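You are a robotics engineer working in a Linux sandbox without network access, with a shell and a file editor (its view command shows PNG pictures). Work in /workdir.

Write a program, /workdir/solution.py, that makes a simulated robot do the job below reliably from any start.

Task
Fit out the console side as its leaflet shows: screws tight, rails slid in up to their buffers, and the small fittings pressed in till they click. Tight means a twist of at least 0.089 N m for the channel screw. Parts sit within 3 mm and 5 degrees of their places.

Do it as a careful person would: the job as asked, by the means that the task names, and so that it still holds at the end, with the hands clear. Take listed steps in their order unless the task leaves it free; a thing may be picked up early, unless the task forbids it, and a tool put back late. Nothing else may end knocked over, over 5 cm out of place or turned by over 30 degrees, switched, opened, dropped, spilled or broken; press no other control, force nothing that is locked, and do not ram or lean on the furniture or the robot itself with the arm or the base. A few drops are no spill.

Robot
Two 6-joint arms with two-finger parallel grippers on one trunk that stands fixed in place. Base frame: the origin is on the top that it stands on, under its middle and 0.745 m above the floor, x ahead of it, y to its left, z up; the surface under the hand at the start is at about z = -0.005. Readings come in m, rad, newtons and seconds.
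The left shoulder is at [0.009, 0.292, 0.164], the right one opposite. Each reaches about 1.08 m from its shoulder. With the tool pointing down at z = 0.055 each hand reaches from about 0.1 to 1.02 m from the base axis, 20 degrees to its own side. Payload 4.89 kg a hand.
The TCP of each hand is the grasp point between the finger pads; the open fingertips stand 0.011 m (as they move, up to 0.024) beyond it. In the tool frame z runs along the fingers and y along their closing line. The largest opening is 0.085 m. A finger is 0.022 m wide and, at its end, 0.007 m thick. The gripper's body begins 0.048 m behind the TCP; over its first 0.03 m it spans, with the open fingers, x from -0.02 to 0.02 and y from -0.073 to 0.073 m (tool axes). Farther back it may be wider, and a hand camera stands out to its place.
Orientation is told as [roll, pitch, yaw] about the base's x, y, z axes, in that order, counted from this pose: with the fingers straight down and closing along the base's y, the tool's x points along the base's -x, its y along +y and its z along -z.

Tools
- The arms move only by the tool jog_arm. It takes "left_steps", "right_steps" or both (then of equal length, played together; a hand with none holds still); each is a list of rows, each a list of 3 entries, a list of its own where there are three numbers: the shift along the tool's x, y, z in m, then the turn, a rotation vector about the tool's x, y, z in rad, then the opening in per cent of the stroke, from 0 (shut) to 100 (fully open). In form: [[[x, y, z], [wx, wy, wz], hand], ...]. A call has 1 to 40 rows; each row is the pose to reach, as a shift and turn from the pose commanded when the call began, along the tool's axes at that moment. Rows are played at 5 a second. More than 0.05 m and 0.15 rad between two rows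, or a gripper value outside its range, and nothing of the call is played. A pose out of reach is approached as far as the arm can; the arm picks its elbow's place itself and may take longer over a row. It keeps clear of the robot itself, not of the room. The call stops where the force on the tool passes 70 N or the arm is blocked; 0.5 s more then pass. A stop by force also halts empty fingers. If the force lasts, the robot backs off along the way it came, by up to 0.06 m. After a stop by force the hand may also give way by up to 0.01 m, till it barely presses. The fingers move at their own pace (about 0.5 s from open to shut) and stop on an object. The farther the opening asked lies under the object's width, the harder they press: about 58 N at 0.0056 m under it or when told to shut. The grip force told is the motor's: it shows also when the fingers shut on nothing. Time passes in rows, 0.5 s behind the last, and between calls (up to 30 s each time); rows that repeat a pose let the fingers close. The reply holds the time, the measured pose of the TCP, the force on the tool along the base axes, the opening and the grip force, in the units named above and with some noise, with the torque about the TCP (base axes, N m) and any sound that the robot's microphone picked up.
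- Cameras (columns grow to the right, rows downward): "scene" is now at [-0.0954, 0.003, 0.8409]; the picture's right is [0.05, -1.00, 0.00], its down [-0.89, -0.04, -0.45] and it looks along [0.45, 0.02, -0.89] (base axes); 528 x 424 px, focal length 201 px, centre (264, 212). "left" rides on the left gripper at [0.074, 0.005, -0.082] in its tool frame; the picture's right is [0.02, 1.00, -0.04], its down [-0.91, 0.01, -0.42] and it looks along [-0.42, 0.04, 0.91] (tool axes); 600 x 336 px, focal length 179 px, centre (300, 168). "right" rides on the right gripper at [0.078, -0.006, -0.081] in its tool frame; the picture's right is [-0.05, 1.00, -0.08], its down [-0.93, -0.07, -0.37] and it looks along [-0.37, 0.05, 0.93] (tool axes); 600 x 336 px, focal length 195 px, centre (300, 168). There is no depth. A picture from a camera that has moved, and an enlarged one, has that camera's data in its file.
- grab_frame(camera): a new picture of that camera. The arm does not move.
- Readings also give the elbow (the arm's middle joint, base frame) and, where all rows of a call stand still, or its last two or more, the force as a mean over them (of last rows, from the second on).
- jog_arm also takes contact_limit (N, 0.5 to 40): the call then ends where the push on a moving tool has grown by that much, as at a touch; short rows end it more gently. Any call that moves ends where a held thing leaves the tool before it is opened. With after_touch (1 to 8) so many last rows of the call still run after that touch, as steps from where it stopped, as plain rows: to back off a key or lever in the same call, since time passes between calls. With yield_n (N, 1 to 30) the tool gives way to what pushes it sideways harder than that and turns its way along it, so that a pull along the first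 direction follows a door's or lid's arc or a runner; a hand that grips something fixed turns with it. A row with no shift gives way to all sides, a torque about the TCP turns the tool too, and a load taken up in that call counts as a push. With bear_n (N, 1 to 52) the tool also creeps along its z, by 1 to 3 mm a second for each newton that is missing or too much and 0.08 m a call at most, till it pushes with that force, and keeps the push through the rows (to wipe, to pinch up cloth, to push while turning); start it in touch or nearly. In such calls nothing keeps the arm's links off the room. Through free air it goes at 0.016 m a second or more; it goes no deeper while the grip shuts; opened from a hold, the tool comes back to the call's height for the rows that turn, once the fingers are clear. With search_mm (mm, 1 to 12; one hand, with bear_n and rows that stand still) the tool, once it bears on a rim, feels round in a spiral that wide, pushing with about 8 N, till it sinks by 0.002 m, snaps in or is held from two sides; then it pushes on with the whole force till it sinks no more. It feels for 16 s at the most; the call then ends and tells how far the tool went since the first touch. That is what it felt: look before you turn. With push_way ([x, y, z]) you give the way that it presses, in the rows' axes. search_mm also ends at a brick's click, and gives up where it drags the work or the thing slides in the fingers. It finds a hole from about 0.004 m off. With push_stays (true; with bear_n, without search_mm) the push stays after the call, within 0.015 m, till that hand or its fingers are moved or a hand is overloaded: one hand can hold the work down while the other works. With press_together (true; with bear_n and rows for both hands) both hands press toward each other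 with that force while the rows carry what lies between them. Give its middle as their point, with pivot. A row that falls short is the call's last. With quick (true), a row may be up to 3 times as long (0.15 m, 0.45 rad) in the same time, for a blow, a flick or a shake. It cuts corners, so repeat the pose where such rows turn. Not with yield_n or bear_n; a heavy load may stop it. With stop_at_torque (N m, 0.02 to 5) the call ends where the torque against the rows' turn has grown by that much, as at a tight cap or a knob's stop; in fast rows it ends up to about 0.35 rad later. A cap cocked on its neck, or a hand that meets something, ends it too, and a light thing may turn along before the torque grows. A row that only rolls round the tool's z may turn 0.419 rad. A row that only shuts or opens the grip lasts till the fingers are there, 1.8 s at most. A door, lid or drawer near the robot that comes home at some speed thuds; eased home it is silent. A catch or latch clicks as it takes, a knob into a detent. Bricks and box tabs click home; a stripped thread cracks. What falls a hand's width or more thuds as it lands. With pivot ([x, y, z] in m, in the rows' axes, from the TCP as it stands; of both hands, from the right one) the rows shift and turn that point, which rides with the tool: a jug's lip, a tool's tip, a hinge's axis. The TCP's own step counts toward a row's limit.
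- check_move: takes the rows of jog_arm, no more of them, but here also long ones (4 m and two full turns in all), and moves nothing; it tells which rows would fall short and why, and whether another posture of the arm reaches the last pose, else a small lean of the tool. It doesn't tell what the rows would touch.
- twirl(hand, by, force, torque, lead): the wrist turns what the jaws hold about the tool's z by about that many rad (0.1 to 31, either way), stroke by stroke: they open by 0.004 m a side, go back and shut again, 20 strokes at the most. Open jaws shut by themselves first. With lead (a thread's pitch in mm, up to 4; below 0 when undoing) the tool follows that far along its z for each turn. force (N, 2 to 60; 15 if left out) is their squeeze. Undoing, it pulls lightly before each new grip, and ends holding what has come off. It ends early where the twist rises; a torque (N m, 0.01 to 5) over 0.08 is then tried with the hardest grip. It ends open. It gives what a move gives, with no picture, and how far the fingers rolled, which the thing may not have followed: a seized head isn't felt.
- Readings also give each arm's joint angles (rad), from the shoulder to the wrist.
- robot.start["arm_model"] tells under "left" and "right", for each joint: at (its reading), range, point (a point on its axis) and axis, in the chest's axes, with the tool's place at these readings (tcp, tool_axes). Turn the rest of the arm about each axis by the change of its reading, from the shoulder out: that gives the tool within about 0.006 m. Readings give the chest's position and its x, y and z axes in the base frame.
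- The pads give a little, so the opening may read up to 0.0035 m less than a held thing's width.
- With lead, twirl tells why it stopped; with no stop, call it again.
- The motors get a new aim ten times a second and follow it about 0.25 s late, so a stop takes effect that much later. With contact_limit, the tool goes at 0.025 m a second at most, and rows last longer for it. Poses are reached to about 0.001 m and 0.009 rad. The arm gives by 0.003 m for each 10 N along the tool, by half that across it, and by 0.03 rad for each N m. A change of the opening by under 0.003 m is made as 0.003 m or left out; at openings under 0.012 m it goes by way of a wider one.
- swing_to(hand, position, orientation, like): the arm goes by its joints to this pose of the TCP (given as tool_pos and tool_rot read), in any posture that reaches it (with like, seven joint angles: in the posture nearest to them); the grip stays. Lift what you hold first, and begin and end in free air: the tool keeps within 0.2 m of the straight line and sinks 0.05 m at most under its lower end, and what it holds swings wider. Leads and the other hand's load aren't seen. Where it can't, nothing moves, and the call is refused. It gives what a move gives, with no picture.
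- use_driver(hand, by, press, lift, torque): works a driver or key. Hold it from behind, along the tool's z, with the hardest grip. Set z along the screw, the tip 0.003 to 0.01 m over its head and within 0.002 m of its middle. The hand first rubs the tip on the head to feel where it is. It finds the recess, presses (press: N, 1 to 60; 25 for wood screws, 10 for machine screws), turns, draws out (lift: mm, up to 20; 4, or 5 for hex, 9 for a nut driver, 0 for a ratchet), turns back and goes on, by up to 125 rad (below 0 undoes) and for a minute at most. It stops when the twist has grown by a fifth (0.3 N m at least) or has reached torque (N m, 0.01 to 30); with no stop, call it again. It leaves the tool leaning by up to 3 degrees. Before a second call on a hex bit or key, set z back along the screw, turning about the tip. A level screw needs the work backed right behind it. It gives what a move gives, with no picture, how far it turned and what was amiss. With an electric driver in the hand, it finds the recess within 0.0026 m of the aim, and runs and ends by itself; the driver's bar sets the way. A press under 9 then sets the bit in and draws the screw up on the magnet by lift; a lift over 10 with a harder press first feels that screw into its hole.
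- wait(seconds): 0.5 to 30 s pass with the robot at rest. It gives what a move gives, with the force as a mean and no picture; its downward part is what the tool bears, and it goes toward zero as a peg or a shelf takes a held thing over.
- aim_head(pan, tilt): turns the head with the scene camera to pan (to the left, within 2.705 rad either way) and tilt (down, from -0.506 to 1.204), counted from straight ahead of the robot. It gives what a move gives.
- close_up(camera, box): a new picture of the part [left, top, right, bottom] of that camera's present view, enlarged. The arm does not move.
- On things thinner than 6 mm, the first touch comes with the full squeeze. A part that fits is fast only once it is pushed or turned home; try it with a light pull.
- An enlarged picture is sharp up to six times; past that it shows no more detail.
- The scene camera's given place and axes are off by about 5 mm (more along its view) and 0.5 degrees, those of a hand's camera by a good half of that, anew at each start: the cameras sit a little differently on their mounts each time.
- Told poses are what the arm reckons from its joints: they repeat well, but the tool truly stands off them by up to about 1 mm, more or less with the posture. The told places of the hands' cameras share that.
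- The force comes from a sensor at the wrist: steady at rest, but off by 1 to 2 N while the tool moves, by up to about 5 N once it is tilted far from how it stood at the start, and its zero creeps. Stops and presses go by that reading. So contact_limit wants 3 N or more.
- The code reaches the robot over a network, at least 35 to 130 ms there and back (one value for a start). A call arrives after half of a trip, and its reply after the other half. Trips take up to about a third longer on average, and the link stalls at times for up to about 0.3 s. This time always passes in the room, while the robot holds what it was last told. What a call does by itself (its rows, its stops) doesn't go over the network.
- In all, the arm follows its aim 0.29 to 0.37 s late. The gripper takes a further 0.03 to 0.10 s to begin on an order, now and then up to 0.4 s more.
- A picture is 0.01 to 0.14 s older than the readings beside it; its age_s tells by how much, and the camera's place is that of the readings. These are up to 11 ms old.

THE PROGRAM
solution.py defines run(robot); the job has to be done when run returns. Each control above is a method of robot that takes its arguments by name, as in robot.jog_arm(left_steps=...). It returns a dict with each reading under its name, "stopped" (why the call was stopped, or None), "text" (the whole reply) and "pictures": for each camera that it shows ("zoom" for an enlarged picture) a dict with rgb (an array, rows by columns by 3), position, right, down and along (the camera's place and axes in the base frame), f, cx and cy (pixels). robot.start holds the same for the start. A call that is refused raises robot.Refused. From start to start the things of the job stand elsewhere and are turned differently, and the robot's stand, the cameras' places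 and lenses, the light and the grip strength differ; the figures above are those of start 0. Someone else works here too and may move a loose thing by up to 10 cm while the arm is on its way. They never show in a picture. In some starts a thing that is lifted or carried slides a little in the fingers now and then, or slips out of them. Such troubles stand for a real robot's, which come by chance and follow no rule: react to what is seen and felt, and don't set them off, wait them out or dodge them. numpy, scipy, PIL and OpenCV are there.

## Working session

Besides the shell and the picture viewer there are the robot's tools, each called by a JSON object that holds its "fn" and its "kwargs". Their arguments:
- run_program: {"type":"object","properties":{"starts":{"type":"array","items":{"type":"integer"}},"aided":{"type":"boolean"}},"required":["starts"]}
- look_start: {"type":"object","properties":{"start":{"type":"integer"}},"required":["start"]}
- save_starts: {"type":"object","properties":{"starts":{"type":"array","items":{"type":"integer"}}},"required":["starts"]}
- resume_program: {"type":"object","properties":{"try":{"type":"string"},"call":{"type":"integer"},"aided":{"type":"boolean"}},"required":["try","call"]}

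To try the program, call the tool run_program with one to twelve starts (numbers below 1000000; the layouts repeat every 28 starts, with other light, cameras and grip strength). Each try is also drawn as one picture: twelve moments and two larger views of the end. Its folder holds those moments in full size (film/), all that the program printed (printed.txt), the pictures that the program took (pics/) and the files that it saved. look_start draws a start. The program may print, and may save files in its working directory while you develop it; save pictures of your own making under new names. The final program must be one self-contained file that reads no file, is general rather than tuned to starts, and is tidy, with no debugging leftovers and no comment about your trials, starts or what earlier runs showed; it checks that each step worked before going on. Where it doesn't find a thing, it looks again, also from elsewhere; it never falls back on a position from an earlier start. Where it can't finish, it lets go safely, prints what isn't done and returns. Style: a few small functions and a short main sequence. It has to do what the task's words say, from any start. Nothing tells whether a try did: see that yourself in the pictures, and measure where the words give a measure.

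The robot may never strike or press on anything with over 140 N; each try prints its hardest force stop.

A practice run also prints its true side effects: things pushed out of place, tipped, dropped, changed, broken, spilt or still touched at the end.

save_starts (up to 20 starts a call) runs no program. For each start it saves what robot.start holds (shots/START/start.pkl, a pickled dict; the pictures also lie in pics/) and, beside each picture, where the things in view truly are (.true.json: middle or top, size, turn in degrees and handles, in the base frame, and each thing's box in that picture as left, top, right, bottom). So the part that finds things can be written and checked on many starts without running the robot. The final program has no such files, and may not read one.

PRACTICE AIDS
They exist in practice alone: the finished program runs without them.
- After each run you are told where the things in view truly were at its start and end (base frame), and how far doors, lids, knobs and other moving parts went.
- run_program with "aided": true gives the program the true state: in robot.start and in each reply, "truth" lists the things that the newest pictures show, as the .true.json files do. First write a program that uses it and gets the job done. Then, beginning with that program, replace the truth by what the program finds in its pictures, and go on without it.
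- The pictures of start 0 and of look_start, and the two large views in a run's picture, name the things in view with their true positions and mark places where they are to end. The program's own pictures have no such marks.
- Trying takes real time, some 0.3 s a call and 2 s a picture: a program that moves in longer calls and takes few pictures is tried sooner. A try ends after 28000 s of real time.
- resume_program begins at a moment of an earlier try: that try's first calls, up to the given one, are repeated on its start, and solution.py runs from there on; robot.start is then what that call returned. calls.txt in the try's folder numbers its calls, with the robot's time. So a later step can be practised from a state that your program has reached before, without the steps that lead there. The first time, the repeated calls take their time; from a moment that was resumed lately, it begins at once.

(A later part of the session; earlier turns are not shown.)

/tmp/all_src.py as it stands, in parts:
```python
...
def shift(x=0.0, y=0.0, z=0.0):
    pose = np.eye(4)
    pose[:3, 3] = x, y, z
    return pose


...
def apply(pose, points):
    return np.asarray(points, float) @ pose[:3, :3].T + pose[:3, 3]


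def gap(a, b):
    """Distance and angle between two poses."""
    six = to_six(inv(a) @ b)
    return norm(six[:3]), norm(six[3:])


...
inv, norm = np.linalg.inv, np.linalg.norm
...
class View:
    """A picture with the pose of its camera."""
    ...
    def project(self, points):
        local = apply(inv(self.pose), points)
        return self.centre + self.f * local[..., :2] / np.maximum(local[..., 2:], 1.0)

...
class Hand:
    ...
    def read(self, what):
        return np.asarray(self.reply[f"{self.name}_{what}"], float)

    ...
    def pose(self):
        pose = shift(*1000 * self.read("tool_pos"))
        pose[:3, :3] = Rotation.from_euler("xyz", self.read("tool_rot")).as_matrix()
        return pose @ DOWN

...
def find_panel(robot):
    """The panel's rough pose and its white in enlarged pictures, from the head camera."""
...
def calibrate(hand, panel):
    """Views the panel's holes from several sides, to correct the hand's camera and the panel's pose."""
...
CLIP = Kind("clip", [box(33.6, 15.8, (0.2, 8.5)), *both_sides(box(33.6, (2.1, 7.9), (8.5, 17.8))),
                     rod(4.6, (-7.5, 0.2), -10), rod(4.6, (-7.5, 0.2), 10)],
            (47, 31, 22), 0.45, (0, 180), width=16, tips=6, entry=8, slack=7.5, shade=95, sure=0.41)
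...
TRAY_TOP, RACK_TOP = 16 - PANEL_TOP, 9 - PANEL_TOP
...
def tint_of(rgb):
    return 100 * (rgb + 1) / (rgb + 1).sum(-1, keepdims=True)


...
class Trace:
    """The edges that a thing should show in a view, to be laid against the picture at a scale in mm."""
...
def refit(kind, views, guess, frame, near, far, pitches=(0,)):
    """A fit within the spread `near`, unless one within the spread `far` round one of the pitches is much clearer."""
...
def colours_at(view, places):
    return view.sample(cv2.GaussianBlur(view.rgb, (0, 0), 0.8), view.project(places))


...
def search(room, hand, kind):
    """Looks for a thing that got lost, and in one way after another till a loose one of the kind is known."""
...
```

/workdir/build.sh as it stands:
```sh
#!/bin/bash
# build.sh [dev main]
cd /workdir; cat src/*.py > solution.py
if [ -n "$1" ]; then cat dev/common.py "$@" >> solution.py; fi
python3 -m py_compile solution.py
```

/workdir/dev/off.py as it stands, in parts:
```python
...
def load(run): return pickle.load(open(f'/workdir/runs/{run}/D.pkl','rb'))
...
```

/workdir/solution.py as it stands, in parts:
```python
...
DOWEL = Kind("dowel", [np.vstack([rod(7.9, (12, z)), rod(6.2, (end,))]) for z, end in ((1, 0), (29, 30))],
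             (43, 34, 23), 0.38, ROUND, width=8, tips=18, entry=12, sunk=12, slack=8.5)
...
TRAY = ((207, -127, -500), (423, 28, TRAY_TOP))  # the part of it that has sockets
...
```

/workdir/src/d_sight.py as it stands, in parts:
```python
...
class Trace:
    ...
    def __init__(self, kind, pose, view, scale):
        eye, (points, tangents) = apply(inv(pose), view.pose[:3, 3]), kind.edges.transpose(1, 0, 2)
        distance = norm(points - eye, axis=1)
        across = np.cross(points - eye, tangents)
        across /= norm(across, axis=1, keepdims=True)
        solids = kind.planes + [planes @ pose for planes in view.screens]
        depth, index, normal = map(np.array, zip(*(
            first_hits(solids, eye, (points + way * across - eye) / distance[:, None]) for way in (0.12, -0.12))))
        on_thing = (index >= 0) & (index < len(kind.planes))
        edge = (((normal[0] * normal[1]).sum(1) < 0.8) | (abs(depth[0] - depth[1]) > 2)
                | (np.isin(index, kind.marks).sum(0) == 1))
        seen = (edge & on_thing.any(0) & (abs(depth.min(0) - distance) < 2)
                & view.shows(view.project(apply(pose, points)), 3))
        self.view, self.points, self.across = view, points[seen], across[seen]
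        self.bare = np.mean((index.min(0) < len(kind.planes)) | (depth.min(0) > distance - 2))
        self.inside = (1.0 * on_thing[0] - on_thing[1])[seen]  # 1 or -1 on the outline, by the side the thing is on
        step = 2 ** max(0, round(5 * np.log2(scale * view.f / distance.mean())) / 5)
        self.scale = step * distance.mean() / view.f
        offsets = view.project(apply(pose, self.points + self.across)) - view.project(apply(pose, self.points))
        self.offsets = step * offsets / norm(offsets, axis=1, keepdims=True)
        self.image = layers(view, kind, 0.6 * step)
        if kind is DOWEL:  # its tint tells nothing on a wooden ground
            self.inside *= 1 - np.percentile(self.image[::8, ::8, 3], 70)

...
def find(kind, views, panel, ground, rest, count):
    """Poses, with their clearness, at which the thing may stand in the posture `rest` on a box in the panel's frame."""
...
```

View /tmp/m.png

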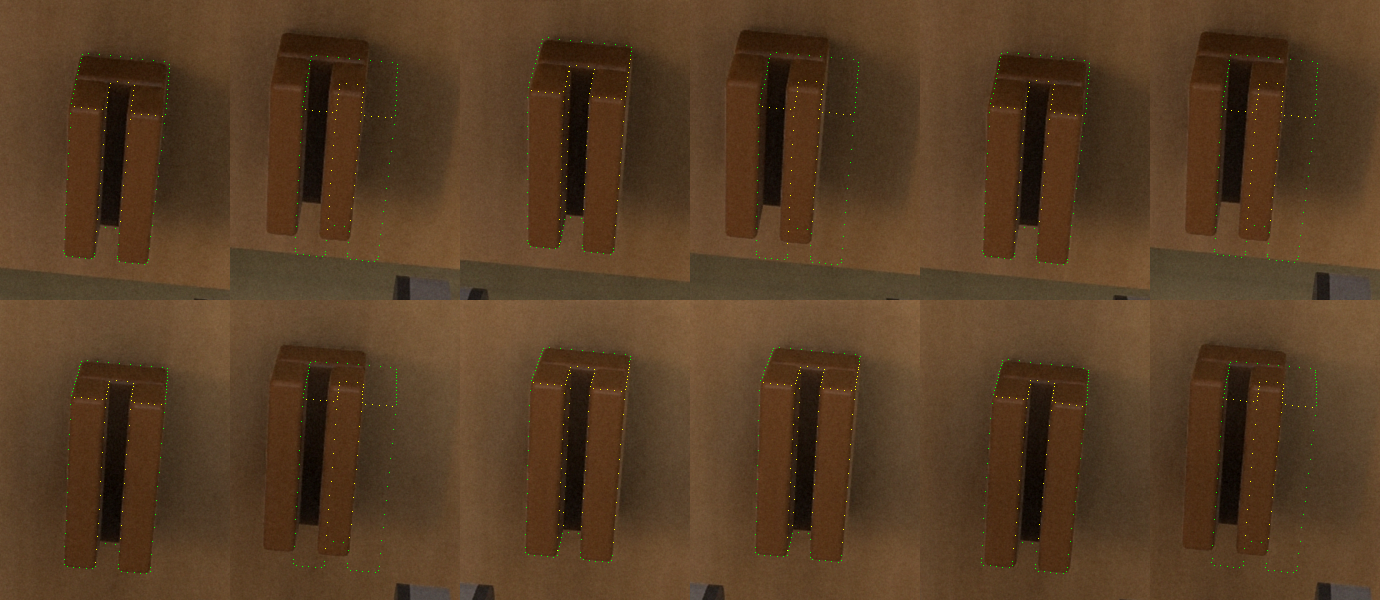

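```bash
cd /workdir && cat > /tmp/tc.py <<'E'
import os; os.environ['OMP_NUM_THREADS']=os.environ['OPENBLAS_NUM_THREADS']='1'
exec(open('/workdir/dev/off.py').read())
cv2.setNumThreads(1)
num=lambda f:int(re.search(r'(\d+)_\w+.png',f)[1])
def pic(f):
    p=json.load(open(f[:-4]+'.json')); p['rgb']=np.array(Image.open(f).convert('RGB')); return p
_ti=Trace.__init__; NEW=[0]
def ti(s,kind,*a):
    _ti(s,kind,*a)
    if NEW[0] and kind is CLIP: s.inside*=1-np.percentile(s.image[::8,::8,3],70)
Trace.__init__=ti
runs=sorted(glob.glob('runs/08[3-6]_*'),key=lambda r:r[-3:]!='631')
for run in runs[int(sys.argv[1])::2]:
    Q={c:[f for f in sorted(glob.glob(f'{run}/pics/*_{c}.png'),key=num) if num(f)>0] for c in('left','right','scene','zoom')}
    class R:
        def grab_frame(camera): return dict(pictures={camera:pic(Q[camera].pop(0))})
        def close_up(camera,box): return dict(pictures={'zoom':pic(Q['zoom'].pop(0))})
    try:
        rough,white=find_panel(R)
        for name in('right','left'):
            class H:
                robot=R; mount=pose=np.eye(4)
                def move(*a):pass
                def settle():pass
            H.name=name; calibrate(H,rough); rough=H.panel
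    except Exception as e: print(run,'skip'); continue
    out=[]
    for f in Q['zoom']:
        p=json.load(open(f[:-4]+'.json')); p['rgb']=np.zeros((2,2,3)); v=View(p,H.correction)
        for x in (330,395):
            T=rough@shift(x,-25,TRAY_TOP-CLIP.sunk); c=apply(T,CLIP.middle)
            if norm(c-v.pose[:3,3])<200 and norm(v.project(c)-(300,168))<45 and len(out)<(12 if run[-3:]=='631' else 4):
                v=View(pic(f),H.correction,white); r=[]; fr=T@shift(*CLIP.middle)
                for NEW[0] in (0,1):
                    P,q=refit(CLIP,[v],T,fr,(3,3,0,0,0,3),np.array((8,8,0,0,0,20))); r.append('%.2f/%.1f'%(q,gap(P,T)[0]))
                out.append('>'.join(r)); col=colours_at(v,apply(T,[(0,5,17.8),(0,-5,17.8),(5,5,17.8)])).mean(0)
    print(run[-3:],'  '.join(out),np.round(tint_of(col)).astype(int),int(col.mean()),flush=True)
E
(timeout 150 python3 /tmp/tc.py 0 > /tmp/a.txt 2>&1 & timeout 150 python3 /tmp/tc.py 1 > /tmp/b.txt 2>&1; wait); cat /tmp/a.txt /tmp/b.txt
```

```text
631 0.63/0.6>0.76/0.7  0.71/0.9>0.71/0.9  0.50/7.0>0.65/0.8  0.58/0.5>0.74/0.5  0.73/0.9>0.73/0.8  0.54/7.6>0.53/0.5  0.46/7.7>0.58/0.7  0.57/7.8>0.56/0.9  0.53/7.2>0.64/0.8  0.62/0.8>0.75/0.8  0.57/0.6>0.61/0.6  0.52/7.0>0.63/0.6 [53 32 15] 48
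627 1.19/0.3>1.02/0.3  1.35/0.7>1.15/0.7  1.18/0.3>1.02/0.3  1.33/0.4>1.15/0.3 [45 31 23] 34
626 1.29/0.5>1.14/0.6  1.56/0.4>1.39/0.4  1.16/0.3>1.03/0.3  1.32/0.3>1.18/0.3 [44 32 23] 40
607 1.90/0.1>1.80/0.1  1.80/0.1>1.73/0.1  1.76/0.1>1.68/0.1  1.48/0.1>1.43/0.1 [41 31 28] 42
612 0.78/0.8>0.74/0.7  0.95/0.7>0.88/0.7  0.67/0.5>0.65/0.5  0.82/0.8>0.79/0.8 [44 30 26] 51
622 1.37/2.2>1.18/2.3  1.43/2.3>1.25/2.3  1.25/2.5>1.06/2.5  1.28/2.5>1.12/2.4 [45 32 24] 36
617 1.31/1.6>1.18/1.6  1.38/1.6>1.26/1.6  1.11/1.7>1.00/1.8  1.27/1.6>1.16/1.6 [44 33 23] 44
629 0.97/0.5>0.89/0.5  1.13/0.8>1.01/0.8  1.01/0.6>0.90/0.6  1.14/0.7>1.00/0.8 [47 31 23] 39
620 1.35/1.5>1.18/1.5  1.38/1.5>1.23/1.5  1.27/1.6>1.09/1.6  1.29/1.4>1.14/1.4 [44 32 24] 33
625 1.54/1.3>1.35/1.3  1.67/1.4>1.49/1.4  1.50/1.2>1.33/1.2  1.51/1.4>1.39/1.4 [43 31 26] 51
628 1.31/1.0>1.16/1.0  1.36/1.2>1.24/1.2  1.21/1.1>1.08/1.1  1.32/1.2>1.19/1.2 [44 32 24] 57
608 1.20/0.9>1.02/0.9  1.25/0.8>1.11/0.8  1.20/0.6>1.02/0.7  1.14/1.0>1.02/1.1 [41 32 27] 41
616 1.12/0.9>0.98/0.9  1.30/0.6>1.14/0.6  1.08/0.9>0.96/0.9  1.20/0.9>1.08/0.9 [44 31 25] 43
632 0.87/0.9>0.84/0.9  1.00/1.1>0.90/1.1  0.99/1.1>0.87/1.1  1.12/0.9>0.94/0.9 [46 30 24] 51
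615 0.92/0.8>0.82/0.8  1.03/0.7>0.94/0.7  0.85/0.7>0.75/0.8  0.84/0.8>0.79/0.8 [43 30 28] 44
624 1.25/1.7>1.15/1.7  1.55/2.0>1.40/2.0  1.19/1.8>1.10/1.8  1.38/2.2>1.24/2.2 [46 32 23] 39
633 1.04/1.4>0.93/1.4  1.09/1.6>0.98/1.6  1.05/1.6>0.91/1.6  1.17/1.5>1.01/1.5 [45 33 22] 38
604 1.09/1.4>0.97/1.4  1.16/1.6>1.01/1.5  1.16/1.7>1.01/1.6  1.23/1.8>1.00/1.8 [46 31 23] 47
605 0.76/2.0>0.88/1.8  1.11/1.8>1.12/1.9  0.96/1.9>0.97/1.8  0.96/2.0>1.00/1.9 [49 31 20] 34
621 0.86/1.6>0.80/1.6  1.01/1.3>0.92/1.3  0.81/1.6>0.73/1.6  0.90/1.5>0.80/1.5 [45 31 24] 43
609 1.35/1.4>1.20/1.4  1.39/1.4>1.22/1.4  1.35/1.6>1.19/1.6  1.34/1.4>1.16/1.4 [45 29 25] 42
611 0.94/1.6>0.85/1.6  1.03/1.5>0.91/1.5  0.92/1.7>0.82/1.7  1.02/1.8>0.90/1.8 [44 30 25] 33
619 0.78/1.2>0.73/1.2  0.90/1.4>0.84/1.4  0.82/1.3>0.78/1.3  0.84/1.3>0.81/1.3 [46 33 20] 28
602 1.01/1.2>0.93/1.2  1.30/1.1>1.17/1.1  0.97/1.1>0.90/1.1  1.17/1.1>1.08/1.1 [45 32 23] 48
616 1.13/0.9>0.99/0.9  1.26/1.0>1.11/1.1  1.09/0.8>0.97/0.8  1.20/0.9>1.08/0.8 [43 31 25] 45
630 1.58/1.9>1.39/1.9  1.63/1.7>1.45/1.7  1.58/2.0>1.39/2.0  1.61/2.0>1.43/2.0 [45 31 24] 36
600 1.25/1.1>1.03/1.0  1.29/1.3>1.12/1.3  1.12/0.8>0.97/0.8  1.28/1.0>1.09/1.0 [43 31 26] 42
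603 0.93/0.8>0.86/0.9  1.09/1.0>0.98/1.1  1.03/0.8>0.95/0.9  1.22/0.9>1.07/0.9 [44 33 22] 45
618 1.67/1.4>1.52/1.4  1.73/1.4>1.58/1.4  1.61/1.5>1.43/1.5  1.63/1.6>1.47/1.6 [44 32 24] 37
623 0.74/0.5>0.70/0.5  0.96/0.5>0.87/0.5  0.98/0.6>0.87/0.7  1.07/0.9>0.92/1.0 [45 31 24] 52
613 1.33/0.7>1.16/0.7  1.33/1.2>1.19/1.1  1.30/0.9>1.13/1.0  1.27/0.9>1.16/0.9 [42 31 28] 35
601 1.68/1.0>1.54/1.0  1.78/1.1>1.62/1.1  1.66/1.1>1.52/1.1  1.79/1.4>1.63/1.3 [46 31 23] 44
606 1.00/1.4>1.05/1.4  1.12/1.3>1.11/1.3  1.03/1.6>1.02/1.6  1.09/1.5>1.08/1.5 [48 32 20] 34
614 1.61/1.6>1.48/1.6  1.75/1.5>1.61/1.5  1.54/1.5>1.42/1.5  1.60/1.6>1.48/1.6 [43 32 25] 43
610 1.44/1.3>1.30/1.3  1.52/1.4>1.36/1.3  1.36/1.2>1.20/1.2  1.48/1.2>1.31/1.2 [45 33 22] 41
```

```bash
cd /workdir && python3 - <<'E'
s=open('/tmp/tc.py').read(); s=s[:s.index('    out=[]')]+'''    vs=[]
    for f in Q['zoom']:
        v=View(pic(f),H.correction,white)
        if v.pose[2,3]<500: vs.append(v)
        if len(vs)==2: break
    r=[]
    for NEW[0] in (0,1):
        F=[x for pair in (vs,vs[::-1]) for x in find(CLIP,pair,rough,TRAY,shift(z=-CLIP.sunk),4)]
        r.append(' '.join('%.2f'%max([q for P,q in F if gap(P,rough@shift(x,-25,TRAY_TOP))[0]<4],default=0) for x in (330,395)))
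    print(run[-3:],' > '.join(r),end=' | ',flush=True)
'''
open('/tmp/ts.py','w').write(s)
E
(timeout 70 python3 /tmp/ts.py 0 > /tmp/a.txt 2>&1 & sleep 1; timeout 70 python3 /tmp/ts.py 1 > /tmp/b.txt 2>&1; wait); cat /tmp/a.txt /tmp/b.txt; echo; grep -n "^FAINT\|^PLAIN" src/*.py
python3 - <<'E'
p='/workdir/src/d_sight.py'; s=open(p).read()
old="        if kind is DOWEL:  # its tint tells nothing on a wooden ground\n"
assert s.count(old)==1; open(p,'w').write(s.replace(old,"        if kind in (DOWEL, CLIP):  # their tints tell nothing on a wooden ground\n"))
E
./build.sh && python3 -c "import solution as s; print(s.CLIP in (s.DOWEL,s.CLIP), s.RAIL in (s.DOWEL,s.CLIP))"; diff solution.py bak/solution_ctx14a.py; cp solution.py bak/solution_ctx14b.py
```

```text
631 0.00 0.37 > 0.53 0.42 | 627 0.74 0.73 > 0.71 0.69 | 626 0.77 0.73 > 0.75 0.71 | 607 0.79 0.82 > 0.78 0.81 | 612 0.52 0.62 > 0.51 0.59 | 622 0.74 0.75 > 0.71 0.72 | 617 0.65 0.70 > 0.64 0.68 | 629 0.59 0.61 > 0.57 0.58 | 620 0.73 0.78 > 0.70 0.74 | 625 0.86 0.89 > 0.82 0.85 | 628 0.75 0.76 > 0.74 0.75 | 608 0.68 0.82 > 0.65 0.78 | 616 0.71 0.69 > 0.68 0.66 | 632 0.52 0.57 > 0.52 0.56 | 615 0.58 0.71 > 0.57 0.68 | 624 0.67 0.76 > 0.66 0.74 | 633 0.65 0.82 > 0.61 0.77 | 604 0.67 0.68 > 0.67 0.67 | 605 0.61 0.61 > 0.60 0.61 | 621 0.54 0.68 > 0.55 0.65 | 609 0.67 0.69 > 0.65 0.66 | 611 0.62 0.72 > 0.60 0.69 | 619 0.65 0.68 > 0.63 0.68 | 602 0.66 0.72 > 0.65 0.71 | 616 0.74 0.67 > 0.70 0.64 | 630 0.80 0.85 > 0.77 0.82 | 600 0.59 0.60 > 0.57 0.59 | 603 0.60 0.64 > 0.59 0.63 | 618 0.83 0.83 > 0.78 0.78 | 623 0.70 0.68 > 0.68 0.65 | 613 0.61 0.74 > 0.59 0.72 | 601 0.84 0.86 > 0.81 0.82 | 606 0.73 0.82 > 0.71 0.79 | 614 0.80 0.85 > 0.77 0.82 | 610 0.71 0.81 > 0.69 0.78 | 
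src/c_parts.py:5:PLAIN, FAINT = 0.5, 0.38  # the clearness from which a thing counts as seen, from near and from afar
True False
585c585
<         if kind in (DOWEL, CLIP):  # their tints tell nothing on a wooden ground
---
>         if kind is DOWEL:  # its tint tells nothing on a wooden ground
```

{"fn": "run_program", "kwargs": {"starts": [631,634,635,636]}}

```text
start 631: the program ran to its end; ended at 1395 s after 879 calls; force stops 0; side effects: none; picture: runs/087_start631/film.png
truly, at the start (base frame, m): runner channel middle [0.135, 0.233, 0.004], turned -65.0 degrees; runner rail middle [0.304, 0.28, 0.014], turned -83.0 degrees; runner channel middle [0.217, 0.26, 0.004], turned -71.0 degrees; runner rail middle [0.386, 0.286, 0.014], turned -86.0 degrees; runner buffer middle [0.366, -0.267, 0.018], turned -101.0 degrees; release catch middle [0.39, -0.322, 0.013], turned -79.0 degrees; panel clip middle [0.358, -0.39, 0.013], turned 11.0 degrees; runner buffer middle [0.334, -0.304, 0.018], turned -73.0 degrees; release catch middle [0.407, -0.41, 0.013], turned -79.0 degrees; panel clip middle [0.371, -0.453, 0.013], turned 11.0 degrees; console side leaflet middle [0.591, 0.039, 0.124], turned -72.0 degrees; console side middle [0.318, -0.061, 0.025], turned -79.0 degrees; cross screwdriver middle [0.608, -0.267, 0.093], turned -115.0 degrees; electric cross screwdriver middle [0.572, -0.343, 0.151], turned -115.0 degrees; way bar (green end pushed in: it drives in; red: o middle [0.568, -0.341, 0.1], slid to 0.005 (shut -0.005, open 0.005); tool block middle [0.591, -0.305, 0.027], turned -115.0 degrees
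truly, at the end (base frame, m): runner channel middle [0.358, -0.032, 0.037], turned -79.0 degrees; runner rail middle [0.268, -0.041, 0.049], turned -79.0 degrees; runner channel middle [0.27, -0.05, 0.037], turned -79.0 degrees; runner rail middle [0.356, -0.023, 0.049], turned -79.0 degrees; runner buffer middle [0.292, -0.161, 0.047], turned -79.0 degrees; release catch middle [0.258, 0.008, 0.053], turned -79.0 degrees; panel clip middle [0.299, -0.199, 0.039], turned 101.0 degrees; runner buffer middle [0.38, -0.143, 0.047], turned -79.0 degrees; release catch middle [0.346, 0.026, 0.053], turned -79.0 degrees; panel clip middle [0.387, -0.181, 0.039], turned 101.0 degrees; channel screw middle [0.256, 0.019, 0.032], turned -118.0 degrees; fluted dowel middle [0.402, 0.067, 0.036], turned -66.0 degrees; fluted dowel middle [0.423, -0.041, 0.036], turned -76.0 degrees; fluted dowel middle [0.444, -0.149, 0.036], turned -81.0 degrees; console side leaflet middle [0.591, 0.039, 0.124], turned -72.0 degrees; console side middle [0.318, -0.061, 0.025], turned -79.0 degrees
truly, parts that move: way bar (green end pushed in: it drives in; red: o slides from -5 (shut) to 5 (open) mm: 5 at the start, 5 to 5 on the way, 5 at the end; electric cross screwdriver shaft turns from 0 (shut) to 360 (open) degrees: 0.1 at the start, -7578.3 to 0.1 on the way, -7578.3 at the end
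The console side is fitted out.

start 634: the program ran to its end; ended at 1460 s after 929 calls; force stops 0; side effects: none; picture: runs/087_start634/film.png
truly, at the start (base frame, m): runner channel middle [0.182, 0.403, 0.009], turned -93.0 degrees; runner rail middle [0.342, 0.399, 0.018], turned -84.0 degrees; runner channel middle [0.274, 0.406, 0.009], turned -88.0 degrees; runner rail middle [0.423, 0.405, 0.018], turned -95.0 degrees; runner buffer middle [0.297, -0.155, 0.022], turned -93.0 degrees; release catch middle [0.345, -0.192, 0.017], turned -88.0 degrees; panel clip middle [0.303, -0.254, 0.017], turned 2.0 degrees; runner buffer middle [0.301, -0.194, 0.022], turned -88.0 degrees; release catch middle [0.348, -0.282, 0.017], turned -88.0 degrees; panel clip middle [0.306, -0.319, 0.017], turned 2.0 degrees; channel screw middle [0.252, -0.166, 0.014], turned -88.0 degrees; channel screw middle [0.254, -0.216, 0.014], turned -88.0 degrees; channel screw middle [0.256, -0.266, 0.014], turned -88.0 degrees; electric cross screwdriver middle [0.482, -0.27, 0.155], turned -105.0 degrees; way bar (green end pushed in: it drives in; red: o middle [0.478, -0.269, 0.104], slid to 0.005 (shut -0.005, open 0.005); console side leaflet middle [0.605, 0.212, 0.129], turned -83.0 degrees
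truly, at the end (base frame, m): runner channel middle [0.36, 0.099, 0.042], turned -88.0 degrees; runner rail middle [0.269, 0.105, 0.053], turned -88.0 degrees; runner channel middle [0.27, 0.096, 0.042], turned -88.0 degrees; runner rail middle [0.359, 0.108, 0.053], turned -88.0 degrees; runner buffer middle [0.274, -0.017, 0.051], turned -88.0 degrees; release catch middle [0.268, 0.155, 0.058], turned -88.0 degrees; panel clip middle [0.275, -0.056, 0.043], turned 93.0 degrees; runner buffer middle [0.364, -0.014, 0.051], turned -87.0 degrees; release catch middle [0.357, 0.158, 0.058], turned -88.0 degrees; panel clip middle [0.365, -0.053, 0.043], turned 92.0 degrees; channel screw middle [0.268, 0.166, 0.036], turned -134.0 degrees; fluted dowel middle [0.419, 0.19, 0.04], turned -88.0 degrees; fluted dowel middle [0.423, 0.08, 0.04], turned -85.0 degrees; fluted dowel middle [0.426, -0.03, 0.04], turned -95.0 degrees; console side leaflet middle [0.605, 0.212, 0.129], turned -83.0 degrees; console side middle [0.316, 0.076, 0.029], turned -88.0 degrees
truly, parts that move: way bar (green end pushed in: it drives in; red: o slides from -5 (shut) to 5 (open) mm: 5 at the start, 5 to 5 on the way, 5 at the end; electric cross screwdriver shaft turns from 0 (shut) to 360 (open) degrees: 0.1 at the start, -7513.5 to 0.1 on the way, -7513.5 at the end
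A fresh attempt with the screw: the screw has slipped.
The console side is fitted out.

start 635: the program ran to its end; ended at 1333 s after 860 calls; force stops 0; side effects: none; picture: runs/087_start635/film.png
truly, at the start (base frame, m): runner channel middle [0.209, 0.388, 0.006], turned -94.0 degrees; runner rail middle [0.363, 0.377, 0.015], turned -94.0 degrees; runner channel middle [0.291, 0.388, 0.006], turned -100.0 degrees; runner rail middle [0.423, 0.383, 0.015], turned -91.0 degrees; runner buffer middle [0.27, -0.145, 0.02], turned -92.0 degrees; release catch middle [0.307, -0.207, 0.014], turned -92.0 degrees; panel clip middle [0.26, -0.265, 0.014], turned -2.0 degrees; runner buffer middle [0.271, -0.185, 0.02], turned -82.0 degrees; release catch middle [0.303, -0.297, 0.014], turned -92.0 degrees; panel clip middle [0.257, -0.33, 0.014], turned -2.0 degrees; electric cross screwdriver middle [0.492, -0.27, 0.152], turned -74.0 degrees; way bar (green end pushed in: it drives in; red: o middle [0.487, -0.271, 0.102], slid to 0.005 (shut -0.005, open 0.005); cross screwdriver middle [0.47, -0.189, 0.094], turned -74.0 degrees; console side leaflet middle [0.578, 0.165, 0.126], turned -86.0 degrees; electric cross screwdriver shaft middle [0.493, -0.27, 0.048], turned to 0.1 degrees (shut 0.0, open 360.0); tool block middle [0.481, -0.228, 0.028], turned -74.0 degrees
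truly, at the end (base frame, m): runner channel middle [0.344, 0.082, 0.039], turned -92.0 degrees; runner rail middle [0.254, 0.095, 0.051], turned -92.0 degrees; runner channel middle [0.254, 0.086, 0.039], turned -92.0 degrees; runner rail middle [0.344, 0.091, 0.051], turned -92.0 degrees; runner buffer middle [0.249, -0.027, 0.049], turned -93.0 degrees; release catch middle [0.256, 0.145, 0.055], turned -92.0 degrees; panel clip middle [0.247, -0.066, 0.041], turned 87.0 degrees; runner buffer middle [0.339, -0.031, 0.048], turned -93.0 degrees; release catch middle [0.346, 0.141, 0.055], turned -93.0 degrees; panel clip middle [0.337, -0.07, 0.041], turned 88.0 degrees; fluted dowel middle [0.41, 0.168, 0.037], turned -91.0 degrees; fluted dowel middle [0.405, 0.059, 0.038], turned -78.0 degrees; fluted dowel middle [0.4, -0.051, 0.038], turned -95.0 degrees; console side leaflet middle [0.578, 0.165, 0.126], turned -86.0 degrees; console side middle [0.298, 0.063, 0.026], turned -93.0 degrees; cross screwdriver middle [0.47, -0.189, 0.094], turned -74.0 degrees
truly, parts that move: way bar (green end pushed in: it drives in; red: o slides from -5 (shut) to 5 (open) mm: 5 at the start, 5 to 5 on the way, 5 at the end; electric cross screwdriver shaft turns from 0 (shut) to 360 (open) degrees: 0.1 at the start, 0.1 to 0.1 on the way, 0.1 at the end
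The console side is fitted out.

start 636: the program ran to its end; ended at 1315 s after 838 calls; force stops 0; side effects: none; picture: runs/087_start636/film.png
truly, at the start (base frame, m): runner channel middle [0.192, 0.388, 0.009], turned -89.0 degrees; runner rail middle [0.362, 0.399, 0.018], turned -91.0 degrees; runner channel middle [0.277, 0.38, 0.009], turned -81.0 degrees; runner rail middle [0.437, 0.41, 0.018], turned -85.0 degrees; runner buffer middle [0.363, -0.144, 0.022], turned -92.0 degrees; release catch middle [0.391, -0.206, 0.017], turned -85.0 degrees; panel clip middle [0.352, -0.269, 0.017], turned 5.0 degrees; runner buffer middle [0.339, -0.224, 0.022], turned -105.0 degrees; release catch middle [0.399, -0.295, 0.017], turned -85.0 degrees; panel clip middle [0.358, -0.334, 0.017], turned 5.0 degrees; channel screw middle [0.297, -0.184, 0.014], turned -85.0 degrees; channel screw middle [0.301, -0.234, 0.014], turned -85.0 degrees; channel screw middle [0.305, -0.283, 0.014], turned -85.0 degrees; channel screw middle [0.31, -0.333, 0.014], turned -85.0 degrees; fluted dowel middle [0.262, -0.282, 0.015], turned -85.0 degrees; fluted dowel middle [0.266, -0.322, 0.015], turned -85.0 degrees
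truly, at the end (base frame, m): runner channel middle [0.39, 0.086, 0.042], turned -85.0 degrees; runner rail middle [0.3, 0.088, 0.053], turned -85.0 degrees; runner channel middle [0.301, 0.079, 0.042], turned -85.0 degrees; runner rail middle [0.389, 0.096, 0.053], turned -85.0 degrees; runner buffer middle [0.311, -0.034, 0.051], turned -85.0 degrees; release catch middle [0.295, 0.137, 0.058], turned -85.0 degrees; panel clip middle [0.314, -0.073, 0.043], turned 95.0 degrees; runner buffer middle [0.4, -0.027, 0.051], turned -85.0 degrees; release catch middle [0.385, 0.146, 0.058], turned -84.0 degrees; panel clip middle [0.403, -0.065, 0.043], turned 95.0 degrees; channel screw middle [0.294, 0.148, 0.036], turned -134.0 degrees; fluted dowel middle [0.444, 0.18, 0.04], turned -89.0 degrees; fluted dowel middle [0.454, 0.071, 0.04], turned -83.0 degrees; fluted dowel middle [0.463, -0.039, 0.04], turned -80.0 degrees; console side leaflet middle [0.617, 0.148, 0.129], turned -79.0 degrees; console side middle [0.347, 0.061, 0.029], turned -85.0 degrees
truly, parts that move: way bar (green end pushed in: it drives in; red: o slides from -5 (shut) to 5 (open) mm: 5 at the start, 5 to 5 on the way, 5 at the end; electric cross screwdriver shaft turns from 0 (shut) to 360 (open) degrees: 0.1 at the start, 0.1 to 0.1 on the way, 0.1 at the end
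The console side is fitted out.
```

```bash
cd /workdir && cmp solution.py runs/087_start631/solution.py && echo "final file is the one tried"; grep -n "^import\|^from\|open(\|pickle\|truth" solution.py; python3 - <<'E'
from PIL import Image
M=Image.new('RGB',(1280,760))
for k,s in enumerate((631,634,635,636)): M.paste(Image.open(f'runs/087_start{s}/film.png').crop((640,610,1280,990)),(k%2*640,k//2*380))
M.save('/tmp/m3.png')
E
```

```text
final file is the one tried
5:import contextlib
6:import dataclasses
7:import functools
8:import itertools
10:import cv2
11:import numpy as np
12:from scipy.optimize import least_squares
13:from scipy.spatial import ConvexHull
14:from scipy.spatial.transform import Rotation
```

View /tmp/m3.png

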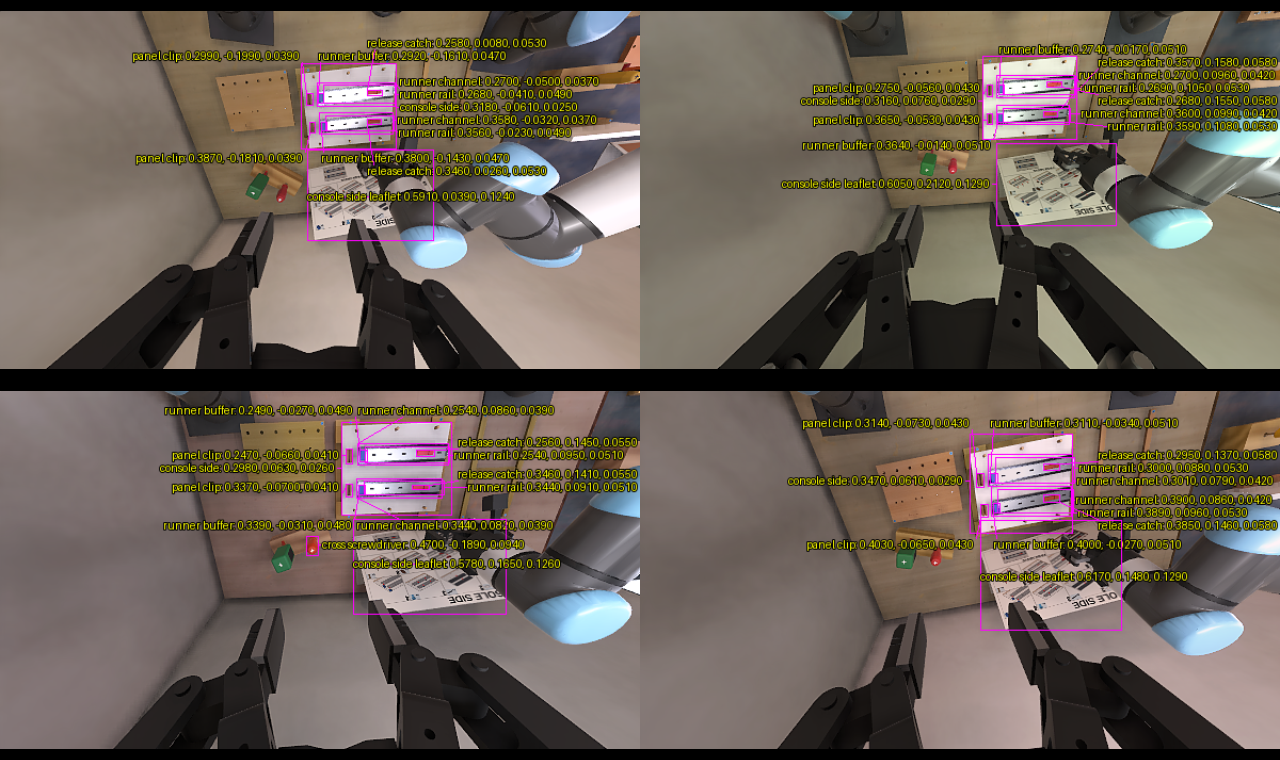

